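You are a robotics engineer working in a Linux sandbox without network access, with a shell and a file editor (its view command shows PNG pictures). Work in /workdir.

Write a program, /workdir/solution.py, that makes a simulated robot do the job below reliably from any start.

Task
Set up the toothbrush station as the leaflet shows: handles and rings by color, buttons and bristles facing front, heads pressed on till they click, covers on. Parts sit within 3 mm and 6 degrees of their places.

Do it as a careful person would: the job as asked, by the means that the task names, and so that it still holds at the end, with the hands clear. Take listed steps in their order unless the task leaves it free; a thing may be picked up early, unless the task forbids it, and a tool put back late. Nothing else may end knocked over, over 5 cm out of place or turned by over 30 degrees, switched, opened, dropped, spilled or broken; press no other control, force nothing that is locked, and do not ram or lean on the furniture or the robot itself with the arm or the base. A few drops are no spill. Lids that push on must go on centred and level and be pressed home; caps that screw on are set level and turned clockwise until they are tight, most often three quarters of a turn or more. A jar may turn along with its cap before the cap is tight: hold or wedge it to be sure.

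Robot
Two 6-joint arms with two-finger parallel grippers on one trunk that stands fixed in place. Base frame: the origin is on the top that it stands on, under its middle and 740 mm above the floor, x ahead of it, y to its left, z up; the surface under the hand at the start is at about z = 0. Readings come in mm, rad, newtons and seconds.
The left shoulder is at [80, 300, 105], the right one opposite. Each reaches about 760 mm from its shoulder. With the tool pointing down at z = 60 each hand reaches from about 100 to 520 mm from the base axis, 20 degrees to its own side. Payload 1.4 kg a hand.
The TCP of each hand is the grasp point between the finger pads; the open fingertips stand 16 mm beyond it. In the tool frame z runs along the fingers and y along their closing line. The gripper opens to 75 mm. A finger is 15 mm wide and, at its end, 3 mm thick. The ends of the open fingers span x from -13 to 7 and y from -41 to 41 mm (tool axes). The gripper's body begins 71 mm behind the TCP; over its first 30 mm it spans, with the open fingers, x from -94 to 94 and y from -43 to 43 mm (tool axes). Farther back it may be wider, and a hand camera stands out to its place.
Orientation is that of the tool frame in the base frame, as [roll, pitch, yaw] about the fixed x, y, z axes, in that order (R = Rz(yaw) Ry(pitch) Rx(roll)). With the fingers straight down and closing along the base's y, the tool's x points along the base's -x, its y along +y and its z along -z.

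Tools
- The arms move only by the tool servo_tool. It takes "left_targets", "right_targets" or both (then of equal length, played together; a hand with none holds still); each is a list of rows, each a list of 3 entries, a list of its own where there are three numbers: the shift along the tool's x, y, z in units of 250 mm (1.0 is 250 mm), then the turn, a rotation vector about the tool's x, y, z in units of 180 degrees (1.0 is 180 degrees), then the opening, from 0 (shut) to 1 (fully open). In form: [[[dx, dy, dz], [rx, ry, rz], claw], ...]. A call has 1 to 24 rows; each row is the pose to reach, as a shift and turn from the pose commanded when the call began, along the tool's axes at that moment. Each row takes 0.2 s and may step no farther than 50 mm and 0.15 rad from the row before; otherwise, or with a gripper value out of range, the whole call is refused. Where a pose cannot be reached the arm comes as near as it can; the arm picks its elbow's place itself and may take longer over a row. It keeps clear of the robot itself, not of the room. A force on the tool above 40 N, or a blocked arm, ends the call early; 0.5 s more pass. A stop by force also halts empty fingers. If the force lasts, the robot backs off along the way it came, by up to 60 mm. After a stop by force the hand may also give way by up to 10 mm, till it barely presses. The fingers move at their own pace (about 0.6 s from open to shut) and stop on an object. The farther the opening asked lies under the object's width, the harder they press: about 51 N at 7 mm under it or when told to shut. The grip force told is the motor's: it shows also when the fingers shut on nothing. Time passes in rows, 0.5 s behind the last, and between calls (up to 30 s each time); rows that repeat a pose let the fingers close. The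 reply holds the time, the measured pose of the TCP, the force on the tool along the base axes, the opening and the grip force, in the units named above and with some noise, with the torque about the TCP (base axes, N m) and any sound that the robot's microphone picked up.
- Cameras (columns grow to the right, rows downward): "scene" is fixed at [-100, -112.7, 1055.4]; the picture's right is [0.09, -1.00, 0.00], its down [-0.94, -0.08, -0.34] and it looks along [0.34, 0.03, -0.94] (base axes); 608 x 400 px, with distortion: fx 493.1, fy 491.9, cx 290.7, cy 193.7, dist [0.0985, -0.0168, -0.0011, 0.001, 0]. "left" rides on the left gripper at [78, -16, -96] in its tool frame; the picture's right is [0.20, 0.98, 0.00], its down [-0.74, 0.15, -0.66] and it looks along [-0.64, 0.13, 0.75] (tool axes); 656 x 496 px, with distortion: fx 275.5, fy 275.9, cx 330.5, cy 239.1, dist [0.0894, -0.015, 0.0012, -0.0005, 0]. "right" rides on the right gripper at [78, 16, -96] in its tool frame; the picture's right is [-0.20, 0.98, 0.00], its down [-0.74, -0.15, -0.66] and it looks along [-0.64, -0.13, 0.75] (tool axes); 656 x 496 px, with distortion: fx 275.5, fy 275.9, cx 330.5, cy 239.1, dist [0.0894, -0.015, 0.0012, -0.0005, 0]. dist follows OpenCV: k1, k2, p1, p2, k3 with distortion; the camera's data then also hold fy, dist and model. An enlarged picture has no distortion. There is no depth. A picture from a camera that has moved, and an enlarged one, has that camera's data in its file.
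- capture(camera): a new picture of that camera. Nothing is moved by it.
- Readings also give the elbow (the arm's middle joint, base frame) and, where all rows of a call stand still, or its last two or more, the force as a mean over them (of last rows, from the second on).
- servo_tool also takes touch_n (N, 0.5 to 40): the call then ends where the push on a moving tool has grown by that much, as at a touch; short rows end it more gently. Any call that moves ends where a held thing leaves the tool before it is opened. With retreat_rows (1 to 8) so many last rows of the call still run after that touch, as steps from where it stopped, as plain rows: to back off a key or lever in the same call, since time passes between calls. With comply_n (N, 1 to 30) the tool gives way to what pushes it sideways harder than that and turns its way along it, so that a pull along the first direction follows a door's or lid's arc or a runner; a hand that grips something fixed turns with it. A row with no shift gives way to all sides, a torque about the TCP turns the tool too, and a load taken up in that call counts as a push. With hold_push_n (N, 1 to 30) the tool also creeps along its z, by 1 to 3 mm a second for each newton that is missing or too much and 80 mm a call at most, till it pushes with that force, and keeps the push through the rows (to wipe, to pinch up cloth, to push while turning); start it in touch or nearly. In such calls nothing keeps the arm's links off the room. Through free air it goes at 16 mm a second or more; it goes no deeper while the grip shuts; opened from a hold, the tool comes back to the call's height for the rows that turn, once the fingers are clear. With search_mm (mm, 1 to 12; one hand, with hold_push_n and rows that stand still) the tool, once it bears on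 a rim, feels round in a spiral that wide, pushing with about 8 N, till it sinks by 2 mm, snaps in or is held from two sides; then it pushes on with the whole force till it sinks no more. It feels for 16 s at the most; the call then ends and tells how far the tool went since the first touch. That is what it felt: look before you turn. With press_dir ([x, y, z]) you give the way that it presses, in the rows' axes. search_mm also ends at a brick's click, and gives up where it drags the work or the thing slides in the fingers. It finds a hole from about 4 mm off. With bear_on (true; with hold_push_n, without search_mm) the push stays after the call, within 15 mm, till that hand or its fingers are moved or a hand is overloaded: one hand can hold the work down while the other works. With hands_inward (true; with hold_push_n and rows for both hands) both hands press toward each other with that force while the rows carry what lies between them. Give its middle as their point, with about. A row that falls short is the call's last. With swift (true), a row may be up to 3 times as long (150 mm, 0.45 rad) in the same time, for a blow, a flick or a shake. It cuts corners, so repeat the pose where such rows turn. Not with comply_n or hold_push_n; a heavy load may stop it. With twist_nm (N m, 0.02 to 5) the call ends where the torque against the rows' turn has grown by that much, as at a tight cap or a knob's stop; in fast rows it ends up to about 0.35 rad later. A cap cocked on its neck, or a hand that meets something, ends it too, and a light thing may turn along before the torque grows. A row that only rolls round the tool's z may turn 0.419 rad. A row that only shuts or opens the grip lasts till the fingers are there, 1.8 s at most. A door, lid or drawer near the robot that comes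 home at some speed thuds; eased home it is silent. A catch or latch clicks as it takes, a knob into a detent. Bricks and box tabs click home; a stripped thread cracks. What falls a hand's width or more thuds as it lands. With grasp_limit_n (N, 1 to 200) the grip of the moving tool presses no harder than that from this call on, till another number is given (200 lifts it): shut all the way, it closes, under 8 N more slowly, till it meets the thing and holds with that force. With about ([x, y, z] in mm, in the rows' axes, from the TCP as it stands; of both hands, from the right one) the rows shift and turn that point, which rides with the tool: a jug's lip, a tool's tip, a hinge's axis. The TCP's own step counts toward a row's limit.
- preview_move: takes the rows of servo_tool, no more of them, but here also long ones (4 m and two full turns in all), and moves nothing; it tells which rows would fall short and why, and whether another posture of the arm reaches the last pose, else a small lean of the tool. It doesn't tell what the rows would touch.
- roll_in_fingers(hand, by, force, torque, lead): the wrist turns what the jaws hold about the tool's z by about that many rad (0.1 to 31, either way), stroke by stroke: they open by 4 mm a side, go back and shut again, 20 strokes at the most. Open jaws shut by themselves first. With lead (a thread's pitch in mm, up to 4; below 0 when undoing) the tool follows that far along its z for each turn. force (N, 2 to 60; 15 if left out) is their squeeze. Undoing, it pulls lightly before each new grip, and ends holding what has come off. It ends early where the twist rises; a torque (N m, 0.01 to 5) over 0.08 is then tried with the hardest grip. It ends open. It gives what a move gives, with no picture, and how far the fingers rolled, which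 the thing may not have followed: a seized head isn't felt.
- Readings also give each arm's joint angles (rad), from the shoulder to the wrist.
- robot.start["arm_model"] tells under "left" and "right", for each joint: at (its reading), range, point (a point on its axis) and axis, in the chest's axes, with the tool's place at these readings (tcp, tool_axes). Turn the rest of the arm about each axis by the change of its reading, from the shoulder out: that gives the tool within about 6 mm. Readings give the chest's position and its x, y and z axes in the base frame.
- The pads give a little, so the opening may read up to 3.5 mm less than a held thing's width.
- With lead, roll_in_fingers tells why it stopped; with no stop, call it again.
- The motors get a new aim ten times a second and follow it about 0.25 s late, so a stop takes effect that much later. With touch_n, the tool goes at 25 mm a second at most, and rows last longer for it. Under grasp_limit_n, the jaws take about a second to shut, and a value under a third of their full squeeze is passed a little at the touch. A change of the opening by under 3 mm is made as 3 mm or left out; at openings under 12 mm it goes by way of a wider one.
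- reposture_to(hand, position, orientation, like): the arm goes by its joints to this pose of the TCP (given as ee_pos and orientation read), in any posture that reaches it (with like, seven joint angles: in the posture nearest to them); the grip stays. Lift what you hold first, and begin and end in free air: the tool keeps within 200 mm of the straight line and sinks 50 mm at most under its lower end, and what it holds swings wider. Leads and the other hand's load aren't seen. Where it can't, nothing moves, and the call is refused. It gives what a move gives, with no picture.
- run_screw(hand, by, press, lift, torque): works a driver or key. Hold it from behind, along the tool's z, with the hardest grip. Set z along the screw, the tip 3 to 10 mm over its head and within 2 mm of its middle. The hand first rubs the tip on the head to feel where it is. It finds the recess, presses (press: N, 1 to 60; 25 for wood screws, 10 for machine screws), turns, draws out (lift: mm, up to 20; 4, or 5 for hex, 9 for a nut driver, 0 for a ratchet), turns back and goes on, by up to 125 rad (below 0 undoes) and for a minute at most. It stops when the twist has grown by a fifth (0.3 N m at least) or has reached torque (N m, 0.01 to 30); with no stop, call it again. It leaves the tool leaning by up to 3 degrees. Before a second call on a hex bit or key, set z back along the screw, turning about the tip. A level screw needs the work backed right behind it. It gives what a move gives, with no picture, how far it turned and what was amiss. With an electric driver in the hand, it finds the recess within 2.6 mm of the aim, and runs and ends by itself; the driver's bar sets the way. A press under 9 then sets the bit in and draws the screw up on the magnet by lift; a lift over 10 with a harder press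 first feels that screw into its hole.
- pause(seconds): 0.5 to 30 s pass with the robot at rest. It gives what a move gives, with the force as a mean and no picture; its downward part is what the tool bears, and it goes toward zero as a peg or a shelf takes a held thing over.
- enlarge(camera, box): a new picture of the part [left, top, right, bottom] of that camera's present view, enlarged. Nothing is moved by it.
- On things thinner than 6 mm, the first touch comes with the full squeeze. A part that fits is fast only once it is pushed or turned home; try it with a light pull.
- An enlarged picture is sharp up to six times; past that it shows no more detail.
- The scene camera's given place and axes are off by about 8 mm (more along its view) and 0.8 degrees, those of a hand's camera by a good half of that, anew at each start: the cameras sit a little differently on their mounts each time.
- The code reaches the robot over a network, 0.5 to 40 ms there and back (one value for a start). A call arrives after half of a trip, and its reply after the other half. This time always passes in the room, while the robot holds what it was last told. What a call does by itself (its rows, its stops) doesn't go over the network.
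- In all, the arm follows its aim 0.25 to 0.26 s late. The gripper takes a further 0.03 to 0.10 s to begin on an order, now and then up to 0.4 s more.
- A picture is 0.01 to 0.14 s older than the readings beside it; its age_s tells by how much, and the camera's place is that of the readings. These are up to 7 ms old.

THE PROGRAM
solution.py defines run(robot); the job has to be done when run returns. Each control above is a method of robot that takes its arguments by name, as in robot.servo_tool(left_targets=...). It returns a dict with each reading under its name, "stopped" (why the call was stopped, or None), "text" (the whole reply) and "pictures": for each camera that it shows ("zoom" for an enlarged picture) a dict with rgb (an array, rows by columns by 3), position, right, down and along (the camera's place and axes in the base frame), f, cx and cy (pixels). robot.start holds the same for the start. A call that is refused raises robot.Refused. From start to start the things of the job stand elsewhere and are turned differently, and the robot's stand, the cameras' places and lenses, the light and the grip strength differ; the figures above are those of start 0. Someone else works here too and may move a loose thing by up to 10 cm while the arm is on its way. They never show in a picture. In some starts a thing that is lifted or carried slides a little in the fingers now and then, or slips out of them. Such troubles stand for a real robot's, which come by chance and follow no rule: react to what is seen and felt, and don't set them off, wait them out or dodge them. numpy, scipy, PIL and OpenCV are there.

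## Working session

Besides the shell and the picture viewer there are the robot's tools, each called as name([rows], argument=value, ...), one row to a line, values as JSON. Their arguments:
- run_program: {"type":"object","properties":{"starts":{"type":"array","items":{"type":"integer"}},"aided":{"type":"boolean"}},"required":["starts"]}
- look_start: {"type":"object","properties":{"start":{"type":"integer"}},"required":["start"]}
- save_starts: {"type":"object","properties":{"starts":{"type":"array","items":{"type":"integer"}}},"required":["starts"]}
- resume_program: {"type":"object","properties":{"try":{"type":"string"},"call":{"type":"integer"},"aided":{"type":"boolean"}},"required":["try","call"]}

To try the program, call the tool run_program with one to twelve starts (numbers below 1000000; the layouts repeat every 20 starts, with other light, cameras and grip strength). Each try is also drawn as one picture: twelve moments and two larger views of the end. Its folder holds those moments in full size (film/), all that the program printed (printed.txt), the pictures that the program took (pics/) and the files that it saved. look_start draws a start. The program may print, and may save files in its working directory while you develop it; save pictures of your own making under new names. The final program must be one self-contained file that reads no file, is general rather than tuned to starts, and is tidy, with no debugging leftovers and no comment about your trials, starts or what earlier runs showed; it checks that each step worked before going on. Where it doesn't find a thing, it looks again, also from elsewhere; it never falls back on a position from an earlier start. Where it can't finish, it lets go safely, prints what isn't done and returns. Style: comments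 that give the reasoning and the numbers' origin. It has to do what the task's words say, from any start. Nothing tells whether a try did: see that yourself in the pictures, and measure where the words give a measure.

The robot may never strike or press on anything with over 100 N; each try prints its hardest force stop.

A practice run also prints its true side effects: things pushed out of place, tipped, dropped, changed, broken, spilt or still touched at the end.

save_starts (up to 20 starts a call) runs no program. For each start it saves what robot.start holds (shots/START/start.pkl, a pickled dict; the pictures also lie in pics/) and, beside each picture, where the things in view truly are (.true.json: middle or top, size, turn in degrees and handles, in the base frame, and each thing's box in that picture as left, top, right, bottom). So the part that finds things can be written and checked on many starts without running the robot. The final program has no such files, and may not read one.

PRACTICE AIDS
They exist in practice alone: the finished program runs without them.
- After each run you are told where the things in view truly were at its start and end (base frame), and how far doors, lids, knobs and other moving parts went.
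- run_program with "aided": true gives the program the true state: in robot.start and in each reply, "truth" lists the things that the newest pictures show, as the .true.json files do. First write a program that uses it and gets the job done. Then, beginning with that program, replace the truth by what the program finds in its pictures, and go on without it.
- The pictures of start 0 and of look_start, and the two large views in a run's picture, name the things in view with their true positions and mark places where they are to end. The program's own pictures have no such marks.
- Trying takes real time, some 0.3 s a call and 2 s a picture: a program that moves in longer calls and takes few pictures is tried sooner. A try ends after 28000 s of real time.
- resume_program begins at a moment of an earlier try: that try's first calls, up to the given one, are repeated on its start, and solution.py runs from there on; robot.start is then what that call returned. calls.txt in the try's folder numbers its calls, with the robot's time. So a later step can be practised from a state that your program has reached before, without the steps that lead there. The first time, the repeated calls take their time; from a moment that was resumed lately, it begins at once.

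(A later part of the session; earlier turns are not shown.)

```bash
cd /workdir; cat src/g_bench.py src/f_calibrate.py
```

```text
# ----------------------------------------------------------------------------------------------
# The bench: both arms, what is known of the things, and the moves that all steps share
# ----------------------------------------------------------------------------------------------
PARKS = {"left": hand_pose([280, 320, 230], 0, 20), "right": hand_pose([270, -370, 190], -20, 15)}
SUNDRIES_GROUND = np.array([285.0, -470.0, 0.0])  # the right half of the table, within the right arm's reach


class Bench:
    def __init__(self, robot):
        self.left, self.right = self.arms = [Arm(robot, side) for side in ("left", "right")]
        self.sightings, self.station_moves = [], 0
        self.station, self.tray = Thing(STATION, None), Thing(TRAY, None)
        self.handles = [Handle(colour, self.station) for colour in COLOURS]
        self.rings = [Ring(handle) for handle in self.handles]
        self.heads = [Head(handle) for handle in self.handles]
        self.covers = [Cover(head) for head in self.heads]
        insert = Insert(self.station)
        self.sundries = [insert, Tumbler(insert), Paste(insert), Floss(insert)]
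        self.steps = [self.handles, self.rings, self.heads, self.covers] + [[part] for part in self.sundries]
        self.parts = sum(self.steps, [])  # in the leaflet's order
        # Zones stand in for things until they have been found, and for the leaflet's easel.
        self.zones = {
            "trunk": Thing([Piece(lathe((0, 100), (45, 100), count=12)), Piece(lathe((0, 50), (900, 50), count=12))],
                           np.eye(4)),
            "leaflet": zone((400, 600), (-750, -140), 300, 0.58),
            "leaflet's end": zone((445, 600), (-140, -100), 300, 0.58),
            "brushes": zone((330, 430), (-20, 420), 146),
            "sundries": zone((190, 370), (-660, -290), 92),
            "station": zone((120, 440), (-350, 400), 72),
        }

    @property
    def things(self):
        """What has been found."""
        return [thing for thing in [self.station, self.tray] + self.parts if thing.pose is not None]

    def stack(self, part):
        """The seated parts of the brush to which a part belongs, or of the insert."""
        def root(member):
            return member if member.carrier is self.station else root(member.carrier)
        return [other for other in self.parts if other.seated and other is not part and root(other) is root(part)]

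    def touching(self, part):
        """A part and the things that the fingers come too near for a clearance check when they seat it."""
        return [part] + ([part.carrier] if part in self.sundries else self.stack(part))

    def other(self, arm):
        return self.right if arm is self.left else self.left

    def nearer(self, point):
        """The arm that serves a place: the row of brushes parts their grounds."""
        return self.right if point[1] < carry(self.station.pose, ROW_MIDDLE)[1] - 20 else self.left

    def on_tray(self, point):
        x, y, _ = carry(inverse(self.tray.pose), point)
        return abs(x) < 123 and -211 < y < 35

    def home_of(self, part):
        """The middle of the ground on which to begin looking for a part that hasn't been seen yet."""
        return SUNDRIES_GROUND if part in self.sundries else carry(self.tray.pose, [0, -100, 0])

    def make_way(self, arm):
        """Parks the other arm if it is on this arm's ground."""
        other = self.other(arm)
        if self.nearer(other.tool[:3, 3] - 30 * heading(-90 if arm is self.right else 90)) is arm:
            self.park(other)

    def space(self, arm, ignoring=(), extra=(), alone=False):
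        """The arm's surroundings, the other arm among them unless that is yet to make way."""
        other = self.other(arm)
        things = self.things + list(self.zones.values()) + list(extra)
        things.append(Thing([Piece(lathe((0, 100), (140, 100), count=12))], pose(other.chain.base)))
        if not alone:
            tool, joints, _ = other.links(other.q)
            things += fingers_at(tool, other.opening) + [Thing(PALM + [CAMERAS[other.side]], tool)]
            things.append(Thing([beam(joints[i], joints[i + 1], 42) for i in range(1, 5)], np.eye(4)))
        load = None if arm.load is None or arm.load in ignoring else Thing(arm.load.pieces, arm.hold)
        return Space(arm, [thing for thing in things if thing not in [arm.load, *ignoring]], load)

    def travel(self, arm, goal, opening=None, yielding=False):
        """Takes the hand to a pose on a clear way. The other arm yields if it is in that way."""
        def way(least):
            space = self.space(arm)
            return space.route(q, arm.opening) if space.clearance(q, arm.opening) > least else None

        arm.correction = np.eye(4)
        q, mark = self.space(arm).comfortable(goal)
        if mark < -1:
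            raise Trouble("the %s arm can't reach %s" % (arm.side, goal[:3, 3].round()))
        # The fingers travel at the narrower of their two openings.
        if opening is not None and opening < arm.opening - 3:
            arm.grip(opening)
        # A goal is planned to be clear, but for the millimetres by which the things have been measured anew.
        least = max(-6, min(5, self.space(arm, alone=True).clearance(q, arm.opening) - 1))
        route = way(least)
        if route is None and not yielding:
            self.park(self.other(arm), yielding=True)
            route = way(least)
        if route is None:
            raise Trouble("the %s arm finds no clear way" % arm.side)
        stopped = arm.run_through(route)
        if stopped:
            raise Trouble("the %s arm was stopped on its way: %s" % (arm.side, stopped))
        if opening is not None and opening > arm.opening + 3:
            arm.grip(opening)

    def park(self, arm, yielding=False):
        if gap(arm.tool, PARKS[arm.side])[0] > 20:
            self.travel(arm, PARKS[arm.side], yielding=yielding)

    def radial(self, arm, point):
        offset = point - arm.chain.base
        return np.degrees(np.arctan2(offset[1], offset[0]))

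    def view(self, arm, point, distance, azimuth=None, tilt=20):
        """Points the open hand at a point from about that distance and attitude; False if it can't."""
        azimuth = self.radial(arm, point) if azimuth is None else azimuth
        space, options = self.space(arm), []
        for turn, lean, more in itertools.product((0, -15, 15, -35, 35, -65, 65), (0, 8, -8, 16, -16, 25, -25),
                                                  (0, -25, 30, 70, -50)):
            T = hand_pose(point, azimuth + turn, tilt + lean) @ pose([10, 0, -distance - more])
            options.append((abs(turn) / 50 + abs(lean) / 25 + abs(more) / 60 + 2 * space.shouldered(T, point), [T]))
        choice = space.best(options, 75, least=12)
        if choice:
            self.travel(arm, choice.poses[0], 75)
        return choice is not None

    # ------------------------------------------------------------------------------------------
    def sight_station(self, arm, picture):
        """Looks for the station in a picture and adds it to the calibration. True if it was there."""
        where = find_station(picture, [Thing(part.pieces, inverse(self.station.pose) @ part.pose)
                                       for part in self.handles + self.sundries if part.seated])
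        if where is None:
            return False
        if self.station.pose is not None:
            # Before it is calibrated an arm may misplace the station by 25 mm, later by a third of that.
            tolerance = 10 if sum(seen[0] is arm for seen in self.sightings) >= 4 else 25
            ends = [SOCKETS["blue"], SOCKETS["orange"]]
            if np.linalg.norm((carry(where, ends) - carry(self.station.pose, ends))[:, :2], axis=1).max() > tolerance:
                self.station_moves += 1
        self.sightings.append((arm, arm.q, inverse(picture.pose) @ where, self.station_moves))
        where = fit_offsets(self.arms, self.sightings)[0]
        for part in self.parts:
            if part.seated:
                part.pose = where @ inverse(self.station.pose) @ part.pose
        self.station.pose = where
        return True

    def calibrate(self, arm, attitudes):
        """Views the station with these (distance, azimuth from the shoulder's, tilt) in turn."""
        seen = 0
        for distance, turn, tilt in attitudes:
            middle = carry(self.station.pose, ROW_MIDDLE)
            if self.view(arm, middle, distance, self.radial(arm, middle) + turn, tilt):
                seen += self.sight_station(arm, arm.look())
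        return seen

    def wake(self, arm, places):
        """Raises the hand, finds its camera's mount and colour cast, and looks for the station."""
        start = arm.tool
        inward = unit((arm.chain.base - start[:3, 3]) * [1, 1, 0])
        # The left fingers start beside the handles, so up comes first; the right ones, near the leaflet.
        arm.move(hand_pose(start[:3, 3] + 75 * UP + (30 if arm is self.right else 0) * inward, 0, 18), step=20)
        pictures = [Picture(arm.robot.start["pictures"][arm.side], None)]
        for place in places:
            if self.view(arm, np.array([*place, BAR_TOP]), 170, tilt=15):
                pictures.append(arm.look())
                fit_mount(arm, pictures)
                pictures[-1].pose = arm.tool @ arm.mount
                where = find_station(pictures[-1])
                if where is not None:
                    cast = cast_of(pictures[-1], where)
                    arm.white = arm.white if cast is None else cast
                    return self.sight_station(arm, pictures[-1])
        return False

    def locate_station(self, arm):
        """Finds the station anew, starting where it was last seen."""
        middle = carry(self.station.pose, ROW_MIDDLE)
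        for shift, turn in (((0, 0), 0), ((0, 0), 30), ((0, -80), -25), ((70, 30), 0), ((-70, 30), 0)):
            point = middle + [*shift, 0]
            if self.view(arm, point, 150, self.radial(arm, point) + turn) and self.sight_station(arm, arm.look()):
                return
        raise Trouble("the station can't be found")


# ----------------------------------------------------------------------------------------------
# Calibration. The station's four printed rings are the target.
# ----------------------------------------------------------------------------------------------
def find_station(picture, load=()):
    """The station's pose, from at least three of its rings in one picture, or None.

    load lists the things that stand on it, with their poses in its frame."""
    spots = {colour: picture.spots(colour + " print", 40, (BAR_TOP, BAR_TOP), (260, -110), 270, 29)[:3]
             for colour in COLOURS}
    guesses = []
    for i, j in itertools.combinations(range(4), 2):
        for (_, a), (_, b) in itertools.product(spots[COLOURS[i]], spots[COLOURS[j]]):
            pitch = (b - a) / (j - i)
            score = sum(max([s for s, place in spots[colour] if np.linalg.norm(place - a - (k - i) * pitch) < 9],
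                            default=0) for k, colour in enumerate(COLOURS))
            if 50 < np.linalg.norm(pitch) < 80:
                guesses.append((score + 0.01 * (j - i), a + (1.5 - i) * pitch + BAR_TOP * UP, pitch))
    for _, middle, pitch in sorted(guesses, key=lambda guess: -guess[0])[:3]:
        # A wrong pitch tells that the camera is higher or lower than it was thought to be.
        middle = picture.eye + (middle - picture.eye) * 64 / np.linalg.norm(pitch)
        station = Thing(STATION, upright(middle, np.degrees(np.arctan2(pitch[1], pitch[0]))) @ pose(-ROW_MIDDLE))
        things = [station] + [Thing(thing.pieces, station.pose @ thing.pose) for thing in load]
        fit([(picture, thing) for thing in things], [Freedom(things, 15, 4, middle)], (7, 5, 3, 2, 1, 1))
        # A handle leaves little of its ring in view, but stands in for it.
        shares = [max(picture.support(thing, things, [colour, colour + " print"])[0] for thing in things)
                  for colour in COLOURS]
        if sum(share > 0.7 for share in shares) >= 3:
            return station.pose
    return None


def cast_of(picture, station):
    """The colour, scaled to 1, of the station's white top, or None where too little of it shows."""
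    x, y = np.meshgrid([-122, -64, 0, 64, 122], np.linspace(18, 58, 9))
    points = carry(station, np.c_[x.ravel(), y.ravel(), np.full(x.size, BAR_TOP)])
    pixels = picture.project(points)
    colours = picture.sample(pixels)
    usable = picture.shows(pixels) & ~picture.hidden(points, []) & (colours.max(1) < 0.98) & (colours.min(1) > 0.25)
    return np.median(colours[usable] / colours[usable, 1:2], axis=0) if usable.sum() >= 6 else None


def fit_mount(arm, pictures):
    """Finds where the camera sits on the hand from the open fingers in its pictures."""
    fingers = fingers_at(np.eye(4), 75.0)
    views = [copy.copy(picture) for picture in pictures]
    for view in views:
        view.pose, view.hand = arm.given_mount, []
    fit([(view, finger) for view in views for finger in fingers], [Freedom(views, 8, 0.2)], (12, 8, 4, 2, 1, 1))
    if max(min(view.support(finger)[0] for finger in fingers) for view in views) < 0.7:
        raise Trouble("the %s camera doesn't show its fingers" % arm.side)
    arm.mount = arm.finger_mount = views[0].pose


def fit_offsets(arms, sightings):
    """Finds the encoder offsets that make all sightings of the station agree.

    A sighting is (arm, motor angles, the station's pose seen from the camera, the number of the
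    place at which the station stood). Returns the station's pose at the last place."""
    places = sorted({place for *_, place in sightings})
    first = {place: arm.chain.forward(q + arm.offsets) @ arm.mount @ seen for arm, q, seen, place in sightings}
    # Offsets are 1 to 3 degrees. The fingers fix the camera but for a small turn about their tips.
    spread = np.r_[np.radians([2.5] * 6 + [0.6] * 3), [0.5] * 3]

    def unpack(x):
        for arm, part in zip(arms, x[:24].reshape(2, 12) * spread):
            arm.offsets = part[:6]
            arm.mount = pose(FINGERTIP + part[9:], rot(part[6:9])) @ pose(-FINGERTIP) @ arm.finger_mount
        return {place: upright([first[place][0, 3] + dx, first[place][1, 3] + dy, 0], yaw_of(first[place]) + turn)
                for place, (dx, dy, turn) in zip(places, x[24:].reshape(-1, 3))}

    def misfit(x):
        stations, misses = unpack(x), [x[:24]]
        for arm, q, seen, place in sightings:
            T = arm.chain.forward(q + arm.offsets) @ arm.mount @ seen
            # Play in the gears leaves about 1.5 mm and 0.5 degrees unexplained.
            misses += [(carry(T, ROW_MIDDLE) - carry(stations[place], ROW_MIDDLE)) / 1.5,
                       np.degrees(cv2.Rodrigues(T[:3, :3] @ stations[place][:3, :3].T)[0].ravel()) / 0.5]
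        return np.concatenate(misses)

    result = least_squares(misfit, np.zeros(24 + 3 * len(places)), loss="soft_l1", f_scale=2.0, max_nfev=30)
    return unpack(result.x)[places[-1]], result.fun[24:].reshape(-1, 6)
```

```bash
cd /workdir; cat src/c_tparts.py src/c_shapes.py; echo; tail -25 runs/033_start21/printed.txt | cut -c1-200
```

```text
# ----------------------------------------------------------------------------------------------
# The parts: how each kind is recognised, gripped and fitted
# ----------------------------------------------------------------------------------------------
Grip = collections.namedtuple("Grip", "cost pose width")  # the hand's pose is given in the part's frame
Blob = collections.namedtuple("Blob", "diameter heights hole ahead capped", defaults=(0.0, 0.0, False))


def facing_front(corners):
    """Turns corners that were made along z so that they stand out of a part's front."""
    return corners[:, [0, 2, 1]] * [1, -1, 1]


class Part(Thing):
    period = 15  # the yaw after which it looks the same; round parts are tried in steps this wide
    blob = None  # the round patch of paint by which it is first picked out
    tips = None  # how far the fingertips stay short of its axis, and above its foot
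    widths = None  # its width between the fingers, for each direction from which they may come
    tilt = 30  # the hand's tilt that suits it best
    squeeze = 200  # N: no limit
    entries = None  # the heights over its seat at which it has to find its way onto or into something
    slack = 0.5  # mm that it may be off centre at the last entry: half of its play there
    near = 0.0  # mm by which it is aimed toward the arm's shoulder
    lever = 29.0  # mm that a turn of 1 rad about its axis counts for in a fine move
    pushes = (5,)  # N: the forces with which it is seated, one after the other
    snaps = False
    level = 4.5  # degrees that it may lean on its place
    spare = 8.0  # mm by which the fingers open to let it go
    mark = None  # the paint of the small pieces that tell its front
    plain = 1.0  # the share of its outline that can be expected to show in its paint

    def __init__(self, name, paint, pieces, carrier, seat):
        """seat is its place in the frame of the thing that is to carry it."""
        super().__init__(pieces, None)
        self.name, self.paint, self.carrier, self.seat = name, paint, carrier, seat
        self.seated, self.lost = False, True
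        self.least_width = min(self.widths.values())

    @property
    def place(self):
        return self.carrier.pose @ self.seat

    @property
    def round(self):
        return self.period < 90

    def alike(self, where):
        """The poses that can't be told from this one."""
        return [where @ upright((0, 0, 0), yaw) for yaw in range(0, 360, self.period)]

    def grips(self):
        return self.grips_at((0, 0), self.widths)

    def grips_at(self, centre, widths, cost=0.0, least_tilt=-26, higher=0.0):
        grips = []
        for (turn, width), tilt in itertools.product(widths.items(), range(least_tilt, 47, 4)):
            # Leaning back, as near the arm's own foot, the far corner of the 12 mm wide tips is the lowest.
            short, height = self.tips + max(-np.sin(np.radians(tilt)), 0) * np.array([10, 12])
            tips = hand_pose([*centre, height + higher] - short * heading(90 + turn), 90 + turn, tilt)
            grips.append(Grip(cost + abs(tilt - self.tilt) / 30 + abs(turn) / 90, tips @ pose(-FINGERTIP), width))
        return grips

    def view(self, height):
        """Points, in the frame of its place, round what has to be seen when its foot is so high."""
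        return cube(height * UP, np.array([self.blob.diameter / 2 + 9] * 2 + [22]))

    def guesses(self, picture, around, reach):
        """For each patch of its paint in a picture, the poses that it may have there."""
        diameter, heights, hole, ahead, capped = self.blob
        turns = sorted(range(30 - self.period // 2, self.period // 2 + 1, 30), key=abs)[:7] if not self.round else [0]
        spots = picture.spots(self.paint, diameter, np.add(heights, TRAY_FLOOR), around, reach, hole, capped)
        for _, place in spots[:12]:
            toward = np.degrees(np.arctan2(*(place - picture.eye)[1::-1])) - 90
            yield [upright(place + TRAY_FLOOR * UP, toward + turn) @ pose(-ahead * FRONT) for turn in turns]

    def lift(self, grip):
        """The rise that takes the fingertips 10 mm over its top, and a held part over the collars."""
        return max(45.0, self.height + 10 - carry(grip.pose, FINGERTIP)[2])


class Handle(Part):
    period, blob, tips, entries, slack = 360, Blob(25.9, (20, 112)), (-2, 63), (24,), 0.9
    widths, mark = dict.fromkeys((0, -20, 20, -45, 45, -135, 135, 180), 25.9), "button"

    def __init__(self, colour, station):
        pieces = [Piece(lathe((0, 23), (1.7, 25.9), (103, 25.9), (112.7, 21.3)), colour),
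                  Piece(facing_front(lathe((12.2, 10.4), (13.8, 10.4), at=(0, 83), count=24)), "button"),
                  Piece(lathe((112.7, 9.1), (121.8, 9.1), count=24), "white"),  # neck
                  Piece(lathe((121.8, 5.7), (138.3, 5.7), (140, 2), count=24), "white")]  # shaft
        super().__init__(colour + " handle", colour, pieces, station, pose(SOCKETS[colour] - 24 * UP))


class Ring(Part):
    """It passes the shaft's tip, then the neck, and rests on the handle's shoulder."""
    blob, tips, widths = Blob(21.5, (0, 8.9), 10.4), (3, 1.2), {0: 21.5}
    entries, slack = (27.3, 9.1), 0.4

    def __init__(self, handle):
        pieces = [Piece(lathe((0, 19.5), (1, 21.5), (8.15, 21.5), (8.9, 20)), handle.paint),
                  Piece(circle(5.2, 8.9), handle.paint, UP, hole=True)]
        super().__init__(handle.paint + " ring", handle.paint, pieces, handle, pose(112.7 * UP))


class Head(Part):
    """The fingers take its flat plate, and their tips bear on its cone when it is pressed."""
    period, blob, tips, tilt, mark = 360, Blob(10, (46, 64), ahead=6), (0, 25), 34, "tuft"
    widths, entries, pushes, snaps = {0: 11.4, 180: 11.4}, (18.2,), (8, 14, 19, 24, 29, 34), True

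    def __init__(self, handle):
        plate = np.vstack([slab((11.4, 4.4), (45.2, 64.9), 1.4, (0, 0.5)),
                           slab((8.5, 1.5), (43.8, 66.3), 0.1, (0, 0.5))])
        pieces = [Piece(lathe((0, 14.1), (18.3, 14.1), (31.2, 7.2), count=24), "white"),
                  Piece(lathe((31.2, 7.2), (43.8, 6.2), count=24), "white"), Piece(plate, "white")]
        # 6 rows of 3 tufts, blue and white in turn.
        for row, column in itertools.product(range(6), (-1, 0, 1)):
            tuft = lathe((1.7, 2.95), (10.8, 2.95), at=(3.22 * column, 62.9 - 3.25 * row), count=12)
            pieces.append(Piece(facing_front(tuft), "tuft" if (row + column) % 2 else None))
        super().__init__("head of the %s brush" % handle.paint, "sky", pieces, handle, pose(121.8 * UP))


class Cover(Part):
    period, blob, tips, tilt = 180, Blob(24, (0, 30)), (2, 10), 34
    widths, entries, pushes = {0: 20, 90: 23}, (26.5,), (6,)

    def __init__(self, head):
        body = Piece(np.vstack([slab((20.15, 23), (0, 27.5), 4.7), slab((18.6, 21.5), (29.3,), 4),
                                slab((15.1, 18), (30.1,), 2.6)]), "dull sky")
        super().__init__(head.name.replace("head", "cover"), "sky", [body], head, pose([0, -3.5, 39.8]))

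    def grips(self):
        """Taken higher up, the fingers clear the tray's rim and the camera the table at a greater tilt."""
        return super().grips() + self.grips_at((0, 0), self.widths, 0.3, 30, higher=8)


class Insert(Part):
    """Its sides can't be gripped so near the brushes: the fingers go into two pockets and take the
    wall between them."""
    period, blob, tips, tilt = 360, Blob(58.7, (0, 16)), (2.7, 7), 34
    widths, entries, slack, lever = {0: 21.6, 180: 21.6}, (5,), 0.6, 100.0
    pushes = (6, 11)  # it may sit tight in its fence
    level = 1.3  # caught on the 5 mm high fence, it leans by 1.6 degrees or more
    POCKETS = {"tumbler": (-55.9, 49.3), "toothpaste": (5.3, 29.4), "floss": (59.6, 39.6)}  # x, diameter

    def __init__(self, station):
        pieces = [Piece(np.vstack([slab((173.4, 57.5), (0,), 4.1), slab((174.6, 58.7), (0.8, 16), 4.7)]), "teal")]
        pieces += [Piece(circle(width / 2, 16, (x, 0)), "teal", UP, hole=True) for x, width in self.POCKETS.values()]
        super().__init__("drip insert", "teal", pieces, station, pose([0, -29.6, 12]))

    def grips(self):
        """Either wall, at a tilt at which the wedge-shaped fingers fit the pockets; its sides will do to move it."""
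        return (self.grips_at((-20.6, 0), self.widths, least_tilt=14)
                + self.grips_at((29.7, 0), dict.fromkeys(self.widths, 19.9), 0.6, least_tilt=14)
                + self.grips_at((0, 0), dict.fromkeys((90, -90), 58.7), 1.2))

    def view(self, height):
        """Its whole length, with the fence and the bar."""
        return cube(np.array([0, 28, 11 + height]), np.array([110, 60, 14]))

    def guesses(self, picture, around, reach):
        for place, axis, length, width in picture.patches(self.paint, TRAY_FLOOR + 12, around, reach + 90):
            if 150 < length < 210 and 45 < width < 90:
                yield [upright(place + TRAY_FLOOR * UP, axis + turn) for turn in (0, 180)]


class Sundry(Part):
    """What stands in the insert. These are hollow or soft, and get a light grip."""
    entries, slack, squeeze, tilt, spare = (11.5,), 0.6, 14, 34, 6.0
    near = 0.5  # on a pocket's rim the soft arm skids away from its shoulder, so a near miss mends itself

    def __init__(self, name, paint, pieces, insert):
        super().__init__(name, paint, pieces, insert, pose([Insert.POCKETS[name][0], 0, 4.5]))


class Tumbler(Sundry):
    blob, tips, widths = Blob(47, (0, 72)), (0, 42), {0: 47.8}
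    plain = 0.8  # its glossy flanks mirror the table

    def __init__(self, insert):
        pieces = [Piece(lathe((0, 44.2), (1.3, 46.5), (71.4, 48.1), (72.1, 46.6)), "purple"),
                  Piece(circle(20.6, 72.1), "purple", UP, hole=True)]
        super().__init__("tumbler", "purple", pieces, insert)


class Paste(Sundry):
    """It stands on its cap, and flattens from there to its crimp."""
    period, blob, tips, widths = 180, Blob(27.9, (0, 20.5), capped=True), (0, 58), {0: 38.5}

    def __init__(self, insert):
        def section(height):
            share = (height - 20.5) / 65.5
            return circle(0.5, height) * [27.2 + 11.5 * share, 27.2 - 20.5 * share, 1]

        pieces = [Piece(lathe((0, 25), (1, 27.9), (20.5, 27.9)), "red")]
        pieces += [Piece(np.vstack([section(low), section(high)]), paint)
                   for low, high, paint in ((20.5, 42, "white"), (42, 52.9, "red"), (52.9, 86, "white"))]
        super().__init__("toothpaste", "red", pieces, insert)


class Floss(Sundry):
    blob, tips, widths, tilt = Blob(37.8, (0, 25.7), capped=True), (4, 24), {0: 38}, 38

    def __init__(self, insert):
        lid = lathe((25.7, 37), (26.2, 38), (31.7, 38), (33.3, 36.6), (34, 34.8))
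        super().__init__("floss", "yellow", [Piece(lathe((0, 37), (0.8, 37.8), (25.7, 37.7)), "yellow"),
                                             Piece(lid, "white")], insert)


# ----------------------------------------------------------------------------------------------
# The things, as measured in enlarged pictures. Each has its origin under its middle, z up, and
# its front toward -y.
# ----------------------------------------------------------------------------------------------
COLOURS = ["blue", "pink", "green", "orange"]  # the leaflet's order, left to right from the front
BAR_TOP = 36.0
SOCKETS = {colour: np.array([(i - 1.5) * 64, 38.0, BAR_TOP]) for i, colour in enumerate(COLOURS)}
FRONT = np.array([0.0, -1.0, 0.0])
STATION = [Piece(circle(radius, BAR_TOP, SOCKETS[colour]), colour + " print", UP, hole)
           for colour in COLOURS for radius, hole in ((19.9, False), (14.5, True))]
STATION += [Piece(slab((260, 56), (0, BAR_TOP - 0.5), at=(0, 38))), Piece(slab((270, 140), (0, 12)))]
STATION += [Piece(slab(size, (12, 17), at=at)) for size, at in  # the fence round the insert's place
            (((184, 3.5), (0, 2.7)), ((184, 3.5), (0, -61.9)), ((3.5, 68), (-90.3, -29.6)), ((3.5, 68), (90.3, -29.6)))]


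def finger_section(z, far, thick, side):
    return [[x, side * y, z] for x in (far, 7.0) for y in (0.0, thick)]


# A finger in the tool's frame, shut: a slim tip whose outline is traced, and the wedge behind it.
FINGERS = {side: [Piece(finger_section(16, -5, 2.6, side) + finger_section(-10, -24, 7.0, side), "black"),
                  Piece(finger_section(-10, -24, 7.0, side) + finger_section(-66, -88, 28, side))]
           for side in (-1, 1)}


def fingers_at(tool, opening):
    return [Thing(FINGERS[side], tool @ pose([0, side * opening / 2, 0])) for side in (-1, 1)]


# The rest of the hand: the fingers' rail, the motor, and the camera on its stalk.
PALM = [Piece(slab((112, 104), (-112, -68), at=(-44, 0))), Piece(lathe((-200, 76), (-112, 76), at=(-44, 0), count=12)),
        Piece(slab((70, 50), (-135, -105), at=(40, 0)))]
CAMERAS = {side: Piece(slab((36, 36), (-18, 18)) @ rot([0, 0.7, 0]) + [94, y, -106])
           for side, y in (("left", -19), ("right", 19))}
FINGERTIP = np.array([7.0, 0.0, 16.0])  # the corner that is lowest when the hand leans forward
ROW_MIDDLE = np.array([0.0, 38.0, BAR_TOP])

# The brush tray, with its origin in the middle of the row of handles.
TRAY_FLOOR = 4.0
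COLLARS = [np.array([x, 0.0, TRAY_FLOOR]) for x in (-90, -30, 30, 90)]
TRAY = [Piece(lathe((0, 35), (24, 35), at=collar, count=12)) for collar in COLLARS]
TRAY += [Piece(lathe((0, 6), (17, 6), at=(collar[0], -64), count=6)) for collar in COLLARS]  # the heads' pegs
TRAY += [Piece(slab(size, (0, 16), at=at)) for size, at in (((250, 5), (0, 35)), ((250, 5), (0, -211)),
                                                            ((5, 250), (-123, -88)), ((5, 250), (123, -88)))]


def zone(xs, ys, height, lean=0.0):
    """A block to keep out of, whose near face may lean away by lean mm for each mm of height."""
    return Thing([Piece([[x + lean * z, y, z] for x in xs for y in ys for z in (0, height)])], np.eye(4))

Stopped: the station can't be found.
Not done: blue handle, pink handle, green handle, orange handle, blue ring, pink ring, green ring, orange ring, head of the blue brush, head of the pink brush, head of the green brush, head of the ora
```

```bash
cd /workdir; cat dev/show.py dev/part.py dev/harness.py dev/ow.py | head -120; python3 dev/fin.py 33 | cut -c1-260
```

```text
#!/usr/bin/env python3
# show.py RUN START cols width n1 n2 ...   (upright)
exec(open('/workdir/dev/env.py').read())
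from plot import *
run,start,cols,w=sys.argv[1:5]; w=int(w); ims=[]; al=looks(run,start); ns=[]
for a in sys.argv[5:]:
    lo,hi=(a.split('-')*2)[:2]; ns+=[n for n in al if int(lo)<=n<=int(hi)]
for n in ns:
    p=load(run,start,n); im=cv2.resize(overlay(p,[]),(w,w*496//656),interpolation=cv2.INTER_AREA)[::-1,::-1].copy(); cv2.putText(im,f'{n} {p.side[0]}',(5,20),0,.6,(0,255,255),2); ims.append(im)
grid(ims,int(cols)); print(ns)
#!/usr/bin/env python3
# part.py RUN START "part name" [first] [count] [regex]
import sys,re
L=open(f'/workdir/runs/{int(sys.argv[1]):03d}_start{sys.argv[2]}/log.txt').read().splitlines()
i=0 if sys.argv[3]=='setup' else next(k for k,l in enumerate(L) if l.startswith('PART') and sys.argv[3] in l)
j=next((k for k in range(i+1,len(L)) if L[k].startswith('PART')),len(L))
a=int(sys.argv[4]) if len(sys.argv)>4 else 0; n=int(sys.argv[5]) if len(sys.argv)>5 else 40
L=[l for l in L[i:j] if len(sys.argv)<7 or re.search(sys.argv[6],l)]
for l in L[a:][:n]:
    l=re.sub(r'\s+',' ',l).replace('[ ','[').replace(' ]',']').replace('np.float64','').replace('array','')
    l=re.sub(r'-?\d+\.\d{3,}',lambda m:'%.1f'%float(m[0]),l)
    l=re.sub(r'\[(-?\d+\.\d*(?:e\S+)?) (-?\d+\.\d*) (-?\d+\.\d*)\]',lambda m:'[%.1f %.1f %.1f]'%tuple(map(float,m.groups())),l)
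    print(l.replace('-0.0','0').replace('.0 ',' ').replace('.0]',']').replace(', ',',')[:170])
# dev wrapper: counts calls, logs, checkpoints
import traceback
class Spy:
    def __init__(s,robot,n=0): s._r=robot; s.n=n; s.start=robot.start; s.Refused=robot.Refused; s.truth={}; s.cost={}; s.last=robot.start; s.note(robot.start)
    def note(s,r):
        s.last=r
        if 'truth' in r: s.seen=r['truth']
    def __getattr__(s,k):
        if k.startswith('_'): raise AttributeError(k)
        f=getattr(s._r,k)
        def g(**a):
            s.n+=1; t=time.time(); r=f(**a); s.note(r)
            if k=='servo_tool' and 'out of reach' in r['text']: log('   TEXT',s.n,r['text'][:260].replace('\n',' '),np.round(r['left_joint angles' if 'left_targets' in a else 'right_joint angles'],2).tolist())
            c=s.cost.setdefault(k,[0,0]); c[0]+=1; c[1]+=time.time()-t; return r
        return g
def checkpoint(bench,name):
    spy=bench.left.robot
    for a in bench.arms: a.robot=None
    import pickle as P
    class Pk(P.Pickler):
        def persistent_id(s,o): return ('cls',o.__name__) if isinstance(o,type) and globals().get(o.__name__) is o else None
    with open(f'{name}.ckpt','wb') as f: Pk(f).dump((spy.n,bench))
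    for a in bench.arms: a.robot=spy
    log('CHECKPOINT',name,'call',spy.n,'clock',spy.last.get('clock'),{k:(v[0],round(v[1])) for k,v in spy.cost.items()},'cpu',round(time.process_time()))
def restore(robot,path):
    import pickle as P
    class Up(P.Unpickler):
        def persistent_load(s,p): return globals()[p[1]]
    n,bench=Up(open(path,'rb')).load(); spy=Spy(robot,n)
    for a in bench.arms: a.robot=spy
    return bench
def guarded(f):
    def run(robot):
        try: f(robot)
        except Exception: log(traceback.format_exc()); print(traceback.format_exc()[-300:])
    return run
_look=Arm.look
def _saving_look(self,*a,**k):
    p=_look(self,*a,**k); spy=self.robot
    if isinstance(spy,Spy):
        os.makedirs('looks',exist_ok=True); shot=next(iter(spy.last['pictures'].values())); p.n=spy.n
        d={k:v for k,v in shot.items() if k!='rgb'}; d['png']=cv2.imencode('.png',np.asarray(shot['rgb']))[1]
        pickle.dump((d,p.pose,self.tool,self.opening,self.white,self.side,spy.last.get('truth')),open(f'looks/{spy.n:04d}.pkl','wb'))
    return p
Arm.look=_saving_look
_send=Arm.send
def _logging_send(self,*a,**k):
    r=_send(self,*a,**k)
    if r and isinstance(self.robot,Spy): log('   STOP call',self.robot.n,self.side,r,self.tool[:3,3],self.force)
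    return r
Arm.send=_logging_send
def rundir(run,start=''): return sorted(glob.glob(f'/workdir/runs/{int(run):03d}_start{start}' + ('*' if start=='' else '')))[-1]
def load(run,start,n):
    d,T,tool,opening,white,side,tr=pickle.load(open(f'{rundir(run,start)}/looks/{n:04d}.pkl','rb')); d['rgb']=cv2.imdecode(d['png'],1)
    p=Picture(d,T,fingers_at(tool,opening),white); p.tool=tool; p.white=white; p.side=side; p.truth=tr; p.n=n; return p
def looks(run,start): return [int(f[-8:-4]) for f in sorted(glob.glob(f'{rundir(run,start)}/looks/*.pkl'))]

def report(bench,part):
    """truth of a part against its carrier (aided runs)"""
    seen=getattr(bench.left.robot,'seen',None)
    if seen:
        near=[t for t in seen if np.linalg.norm(np.array(t['centre'][:2])-part.pose[:2,3])<30 or 'station' in t['name']]
        log('  TRUTH',[(t['name'].split()[-1],*[round(v) for v in t['centre']],round(t['yaw']),t['tilt']) for t in near])
_rt=Arm.run_through
def _logging_rt(self,way,*a,**k):
    r=_rt(self,way,*a,**k)
    if r:
        for w in way: log('   WAY',np.round(w,2).tolist(),self.links(w)[0][:3,3])
        log('   AT',np.round(self.q,2).tolist())
    return r
Arm.run_through=_logging_rt
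# ow.py RUN START ckpt n.. : all known things of a checkpoint drawn on looks -> v/a.png
exec(open('/workdir/dev/env.py').read())
exec(open('/workdir/dev/shape.py').read().split('def ckpt')[0] if 0 else 'def ckpt(path): return restore(type("R",(),dict(start={},Refused=None))(),"/workdir/runs/"+path+".ckpt")')
run,start,c=sys.argv[1:4]; b=ckpt(f'{int(run):03d}_start{start}/{c}')
ims=[]
for n in sys.argv[4:]:
    p=load(run,start,int(n)); ims.append(cv2.resize(draw(p,b.things),(656,496)))
cv2.imwrite('/workdir/v/a.png',np.hstack(ims))
start2 handle:0/-3/0,1/-1/0,1/+3/0,1/-1/0 cover:1/+1/0,1/-2/0,2/-10/0 insert:1/+0/0 tumbler:1/+0/0 paste:2/-3/0 floss:1/+0/0
start11 handle:1/-2/0,0/+1/0,0/+0/0,0/+0/0 cover:1/+0/0,1/+0/0 insert: tumbler: paste: floss:
start21 handle: cover: insert: tumbler: paste: floss:
start23 handle:1/+0/0,1/+0/0,1/+0/0,0/+0/0 cover:2/+0/0,1/+1/0,3/-1/0 insert:2/+0/0 tumbler:2/+0/0 paste:1/+4/0 floss:1/+0/0
start24 handle:1/+1/0,1/-1/0,1/-2/0,1/-1/0 cover:1/-1/0,1/+0/0,2/-1/0 insert:1/+0/0 tumbler:2/+0/0 paste:3/-2/0 floss:2/+0/0
start27 handle:1/+0/0,0/-2/0,0/-1/0,1/-1/0 cover:1/-2/0,1/-2/0,2/-2/0 insert:1/+0/0 tumbler:2/+0/0 paste:1/+0/0 floss:2/+0/0
start28 handle:0/+0/0,1/+0/0,1/-1/0,1/+0/0 cover: insert: tumbler: paste: floss:
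start29 handle:1/-1/0,1/+1/0,0/-1/0,1/+1/0 cover:1/+0/0,2/+0/0,2/-1/0 insert:1/+0/0 tumbler:2/+0/0 paste:3/-2/0 floss:3/+0/0
start30 handle:0/-1/0,1/+0/0,1/+0/0,1/+0/0 cover: insert: tumbler: paste: floss:
start32 handle:0/+0/0,1/+1/0,1/-1/0,1/+0/0 cover:2/-1/0,1/-2/0,2/+0/0 insert:1/+0/0 tumbler:2/+0/0 paste:1/+0/0 floss:2/+0/0
start37 handle:1/+0/0,1/-1/0,1/+0/0,1/+0/0 cover:2/+0/0,0/+0/0,0/-1/0 insert:1/+0/0 tumbler:1/+0/0 paste:1/+0/0 floss:0/+0/0
```

```bash
cd /workdir; python3 dev/part.py 33 21 setup 0 60; ls runs/033_start21/looks
```

```text
 round 0 of 0 [0 0 0] [0 0 0] [] 0 21
 scan blue handle [408. 160.] 0.78 (([409.88,159.69,3.46]),-92) 22
 scan pink handle [404. 276.] 0.7 (([410.97,277.47,4.81]),-92) 23
 scan green handle [408. 100.] 0.64 (([410.72,98.95,1.84]),-93) 24
 scan orange handle [410. 218.] 0.63 (([411.45,218.18,3.8]),-94) 25
station [288.6 -81.6 0] -17.7 goal [215 -21.5 0]
station [215.4 -38.5 0] -16.5 goal [215 -21.5 0]
gripped 55.9 [212.9 -36 1.3] [215.4 -38.5 0] 46
 drag [2.2 -5.5 0.7] [-1 -0.7 0.5] [-0.8 11.1 2.9] 55.9
 drag [2 -5.7 3.3] [-1.1 -0.7 -4.1] [-5.5 -1.1 -2.2] 55.9
 drag [0.2 -1 4.5] [-0.9 -1.2 -4.1] [-4.9 -1.1 -4.7] 57.1
 drag [-5.8 6.2 5.8] [0.7 -0.1 0.1] [-2.7 -1.3 -4.8] 57.0
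 drag [2.4 7 6.3] [1.1 -1.2 1.5] [-2.8 -1.6 -5.4] 56.3
 drag [3.4 6.7 6.3] [1.8 -1.6 0.1] [2.1 4.1 -3.6] 55.9
 drag [2.8 2.9 6.7] [1.9 -2.5 -2.3] [3.5 4.6 -2.5] 56.1
 drag [6.5 1.1 7.4] [1.6 -3.3 -0.1] [3.4 2.1 -4.2] 56.4
 drag [10.7 3 7.2] [2.4 -5.2 0.1] [1.3 2.4 -4.4] 56.8
 drag [-1.8 -7.1 6.2] [0.9 -3.3 3.6] [-4.6 -6.9 -3.5] 56.3
 drag [-8.1 1.3 4.2] [1.5 -1.6 2.5] [-3.5 -8.7 -3.5] 56.3
 drag [-6.3 -3.3 5.2] [0.8 -1 1.5] [-1.5 -8.9 -3.7] 56.3
 drag [-5 -1 5] [1 -1 1.2] [6.9 2.4 -2.1] 56.3
 drag [-4.6 -1.2 5.3] [0.6 -0.7 0.9] [7.7 2.1 -2.1] 56.1
 drag [-4.2 -1 5.6] [0.2 0 0.8] [8.4 2 -1.5] 56.1
station [229.7 -17.3 0] 177.9 goal [215 -21.5 0]
gripped 56.1 [227.2 -19.5 -0.2] [229.7 -17.3 0] 3
 drag [-7.6 -0.7 -0.7] [-0.1 1 1.5] [8.3 3.4 1.6] 55.9
 drag [-5.4 -0.9 -0.8] [-0.4 1.5 1.1] [11.2 1.3 1] 55.9
 drag [-2.8 -0.4 -0.6] [-0.3 1.6 0.8] [10.5 2.8 0.5] 55.9
 drag [-2.1 -0.6 -0.8] [-0.5 1.6 0.7] [11.3 1.7 3.1] 55.9
END 83 151.5
0003.pkl
0005.pkl
0007.pkl
0009.pkl
0011.pkl
0015.pkl
0017.pkl
0019.pkl
0021.pkl
0022.pkl
0023.pkl
0024.pkl
0025.pkl
0029.pkl
0031.pkl
0033.pkl
0057.pkl
0059.pkl
0061.pkl
0074.pkl
0076.pkl
0078.pkl
0080.pkl
0082.pkl
```

```bash
cd /workdir; python3 dev/show.py 33 21 3 520 57 74 76 78 80 82
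```

```text
[57, 74, 76, 78, 80, 82]
```

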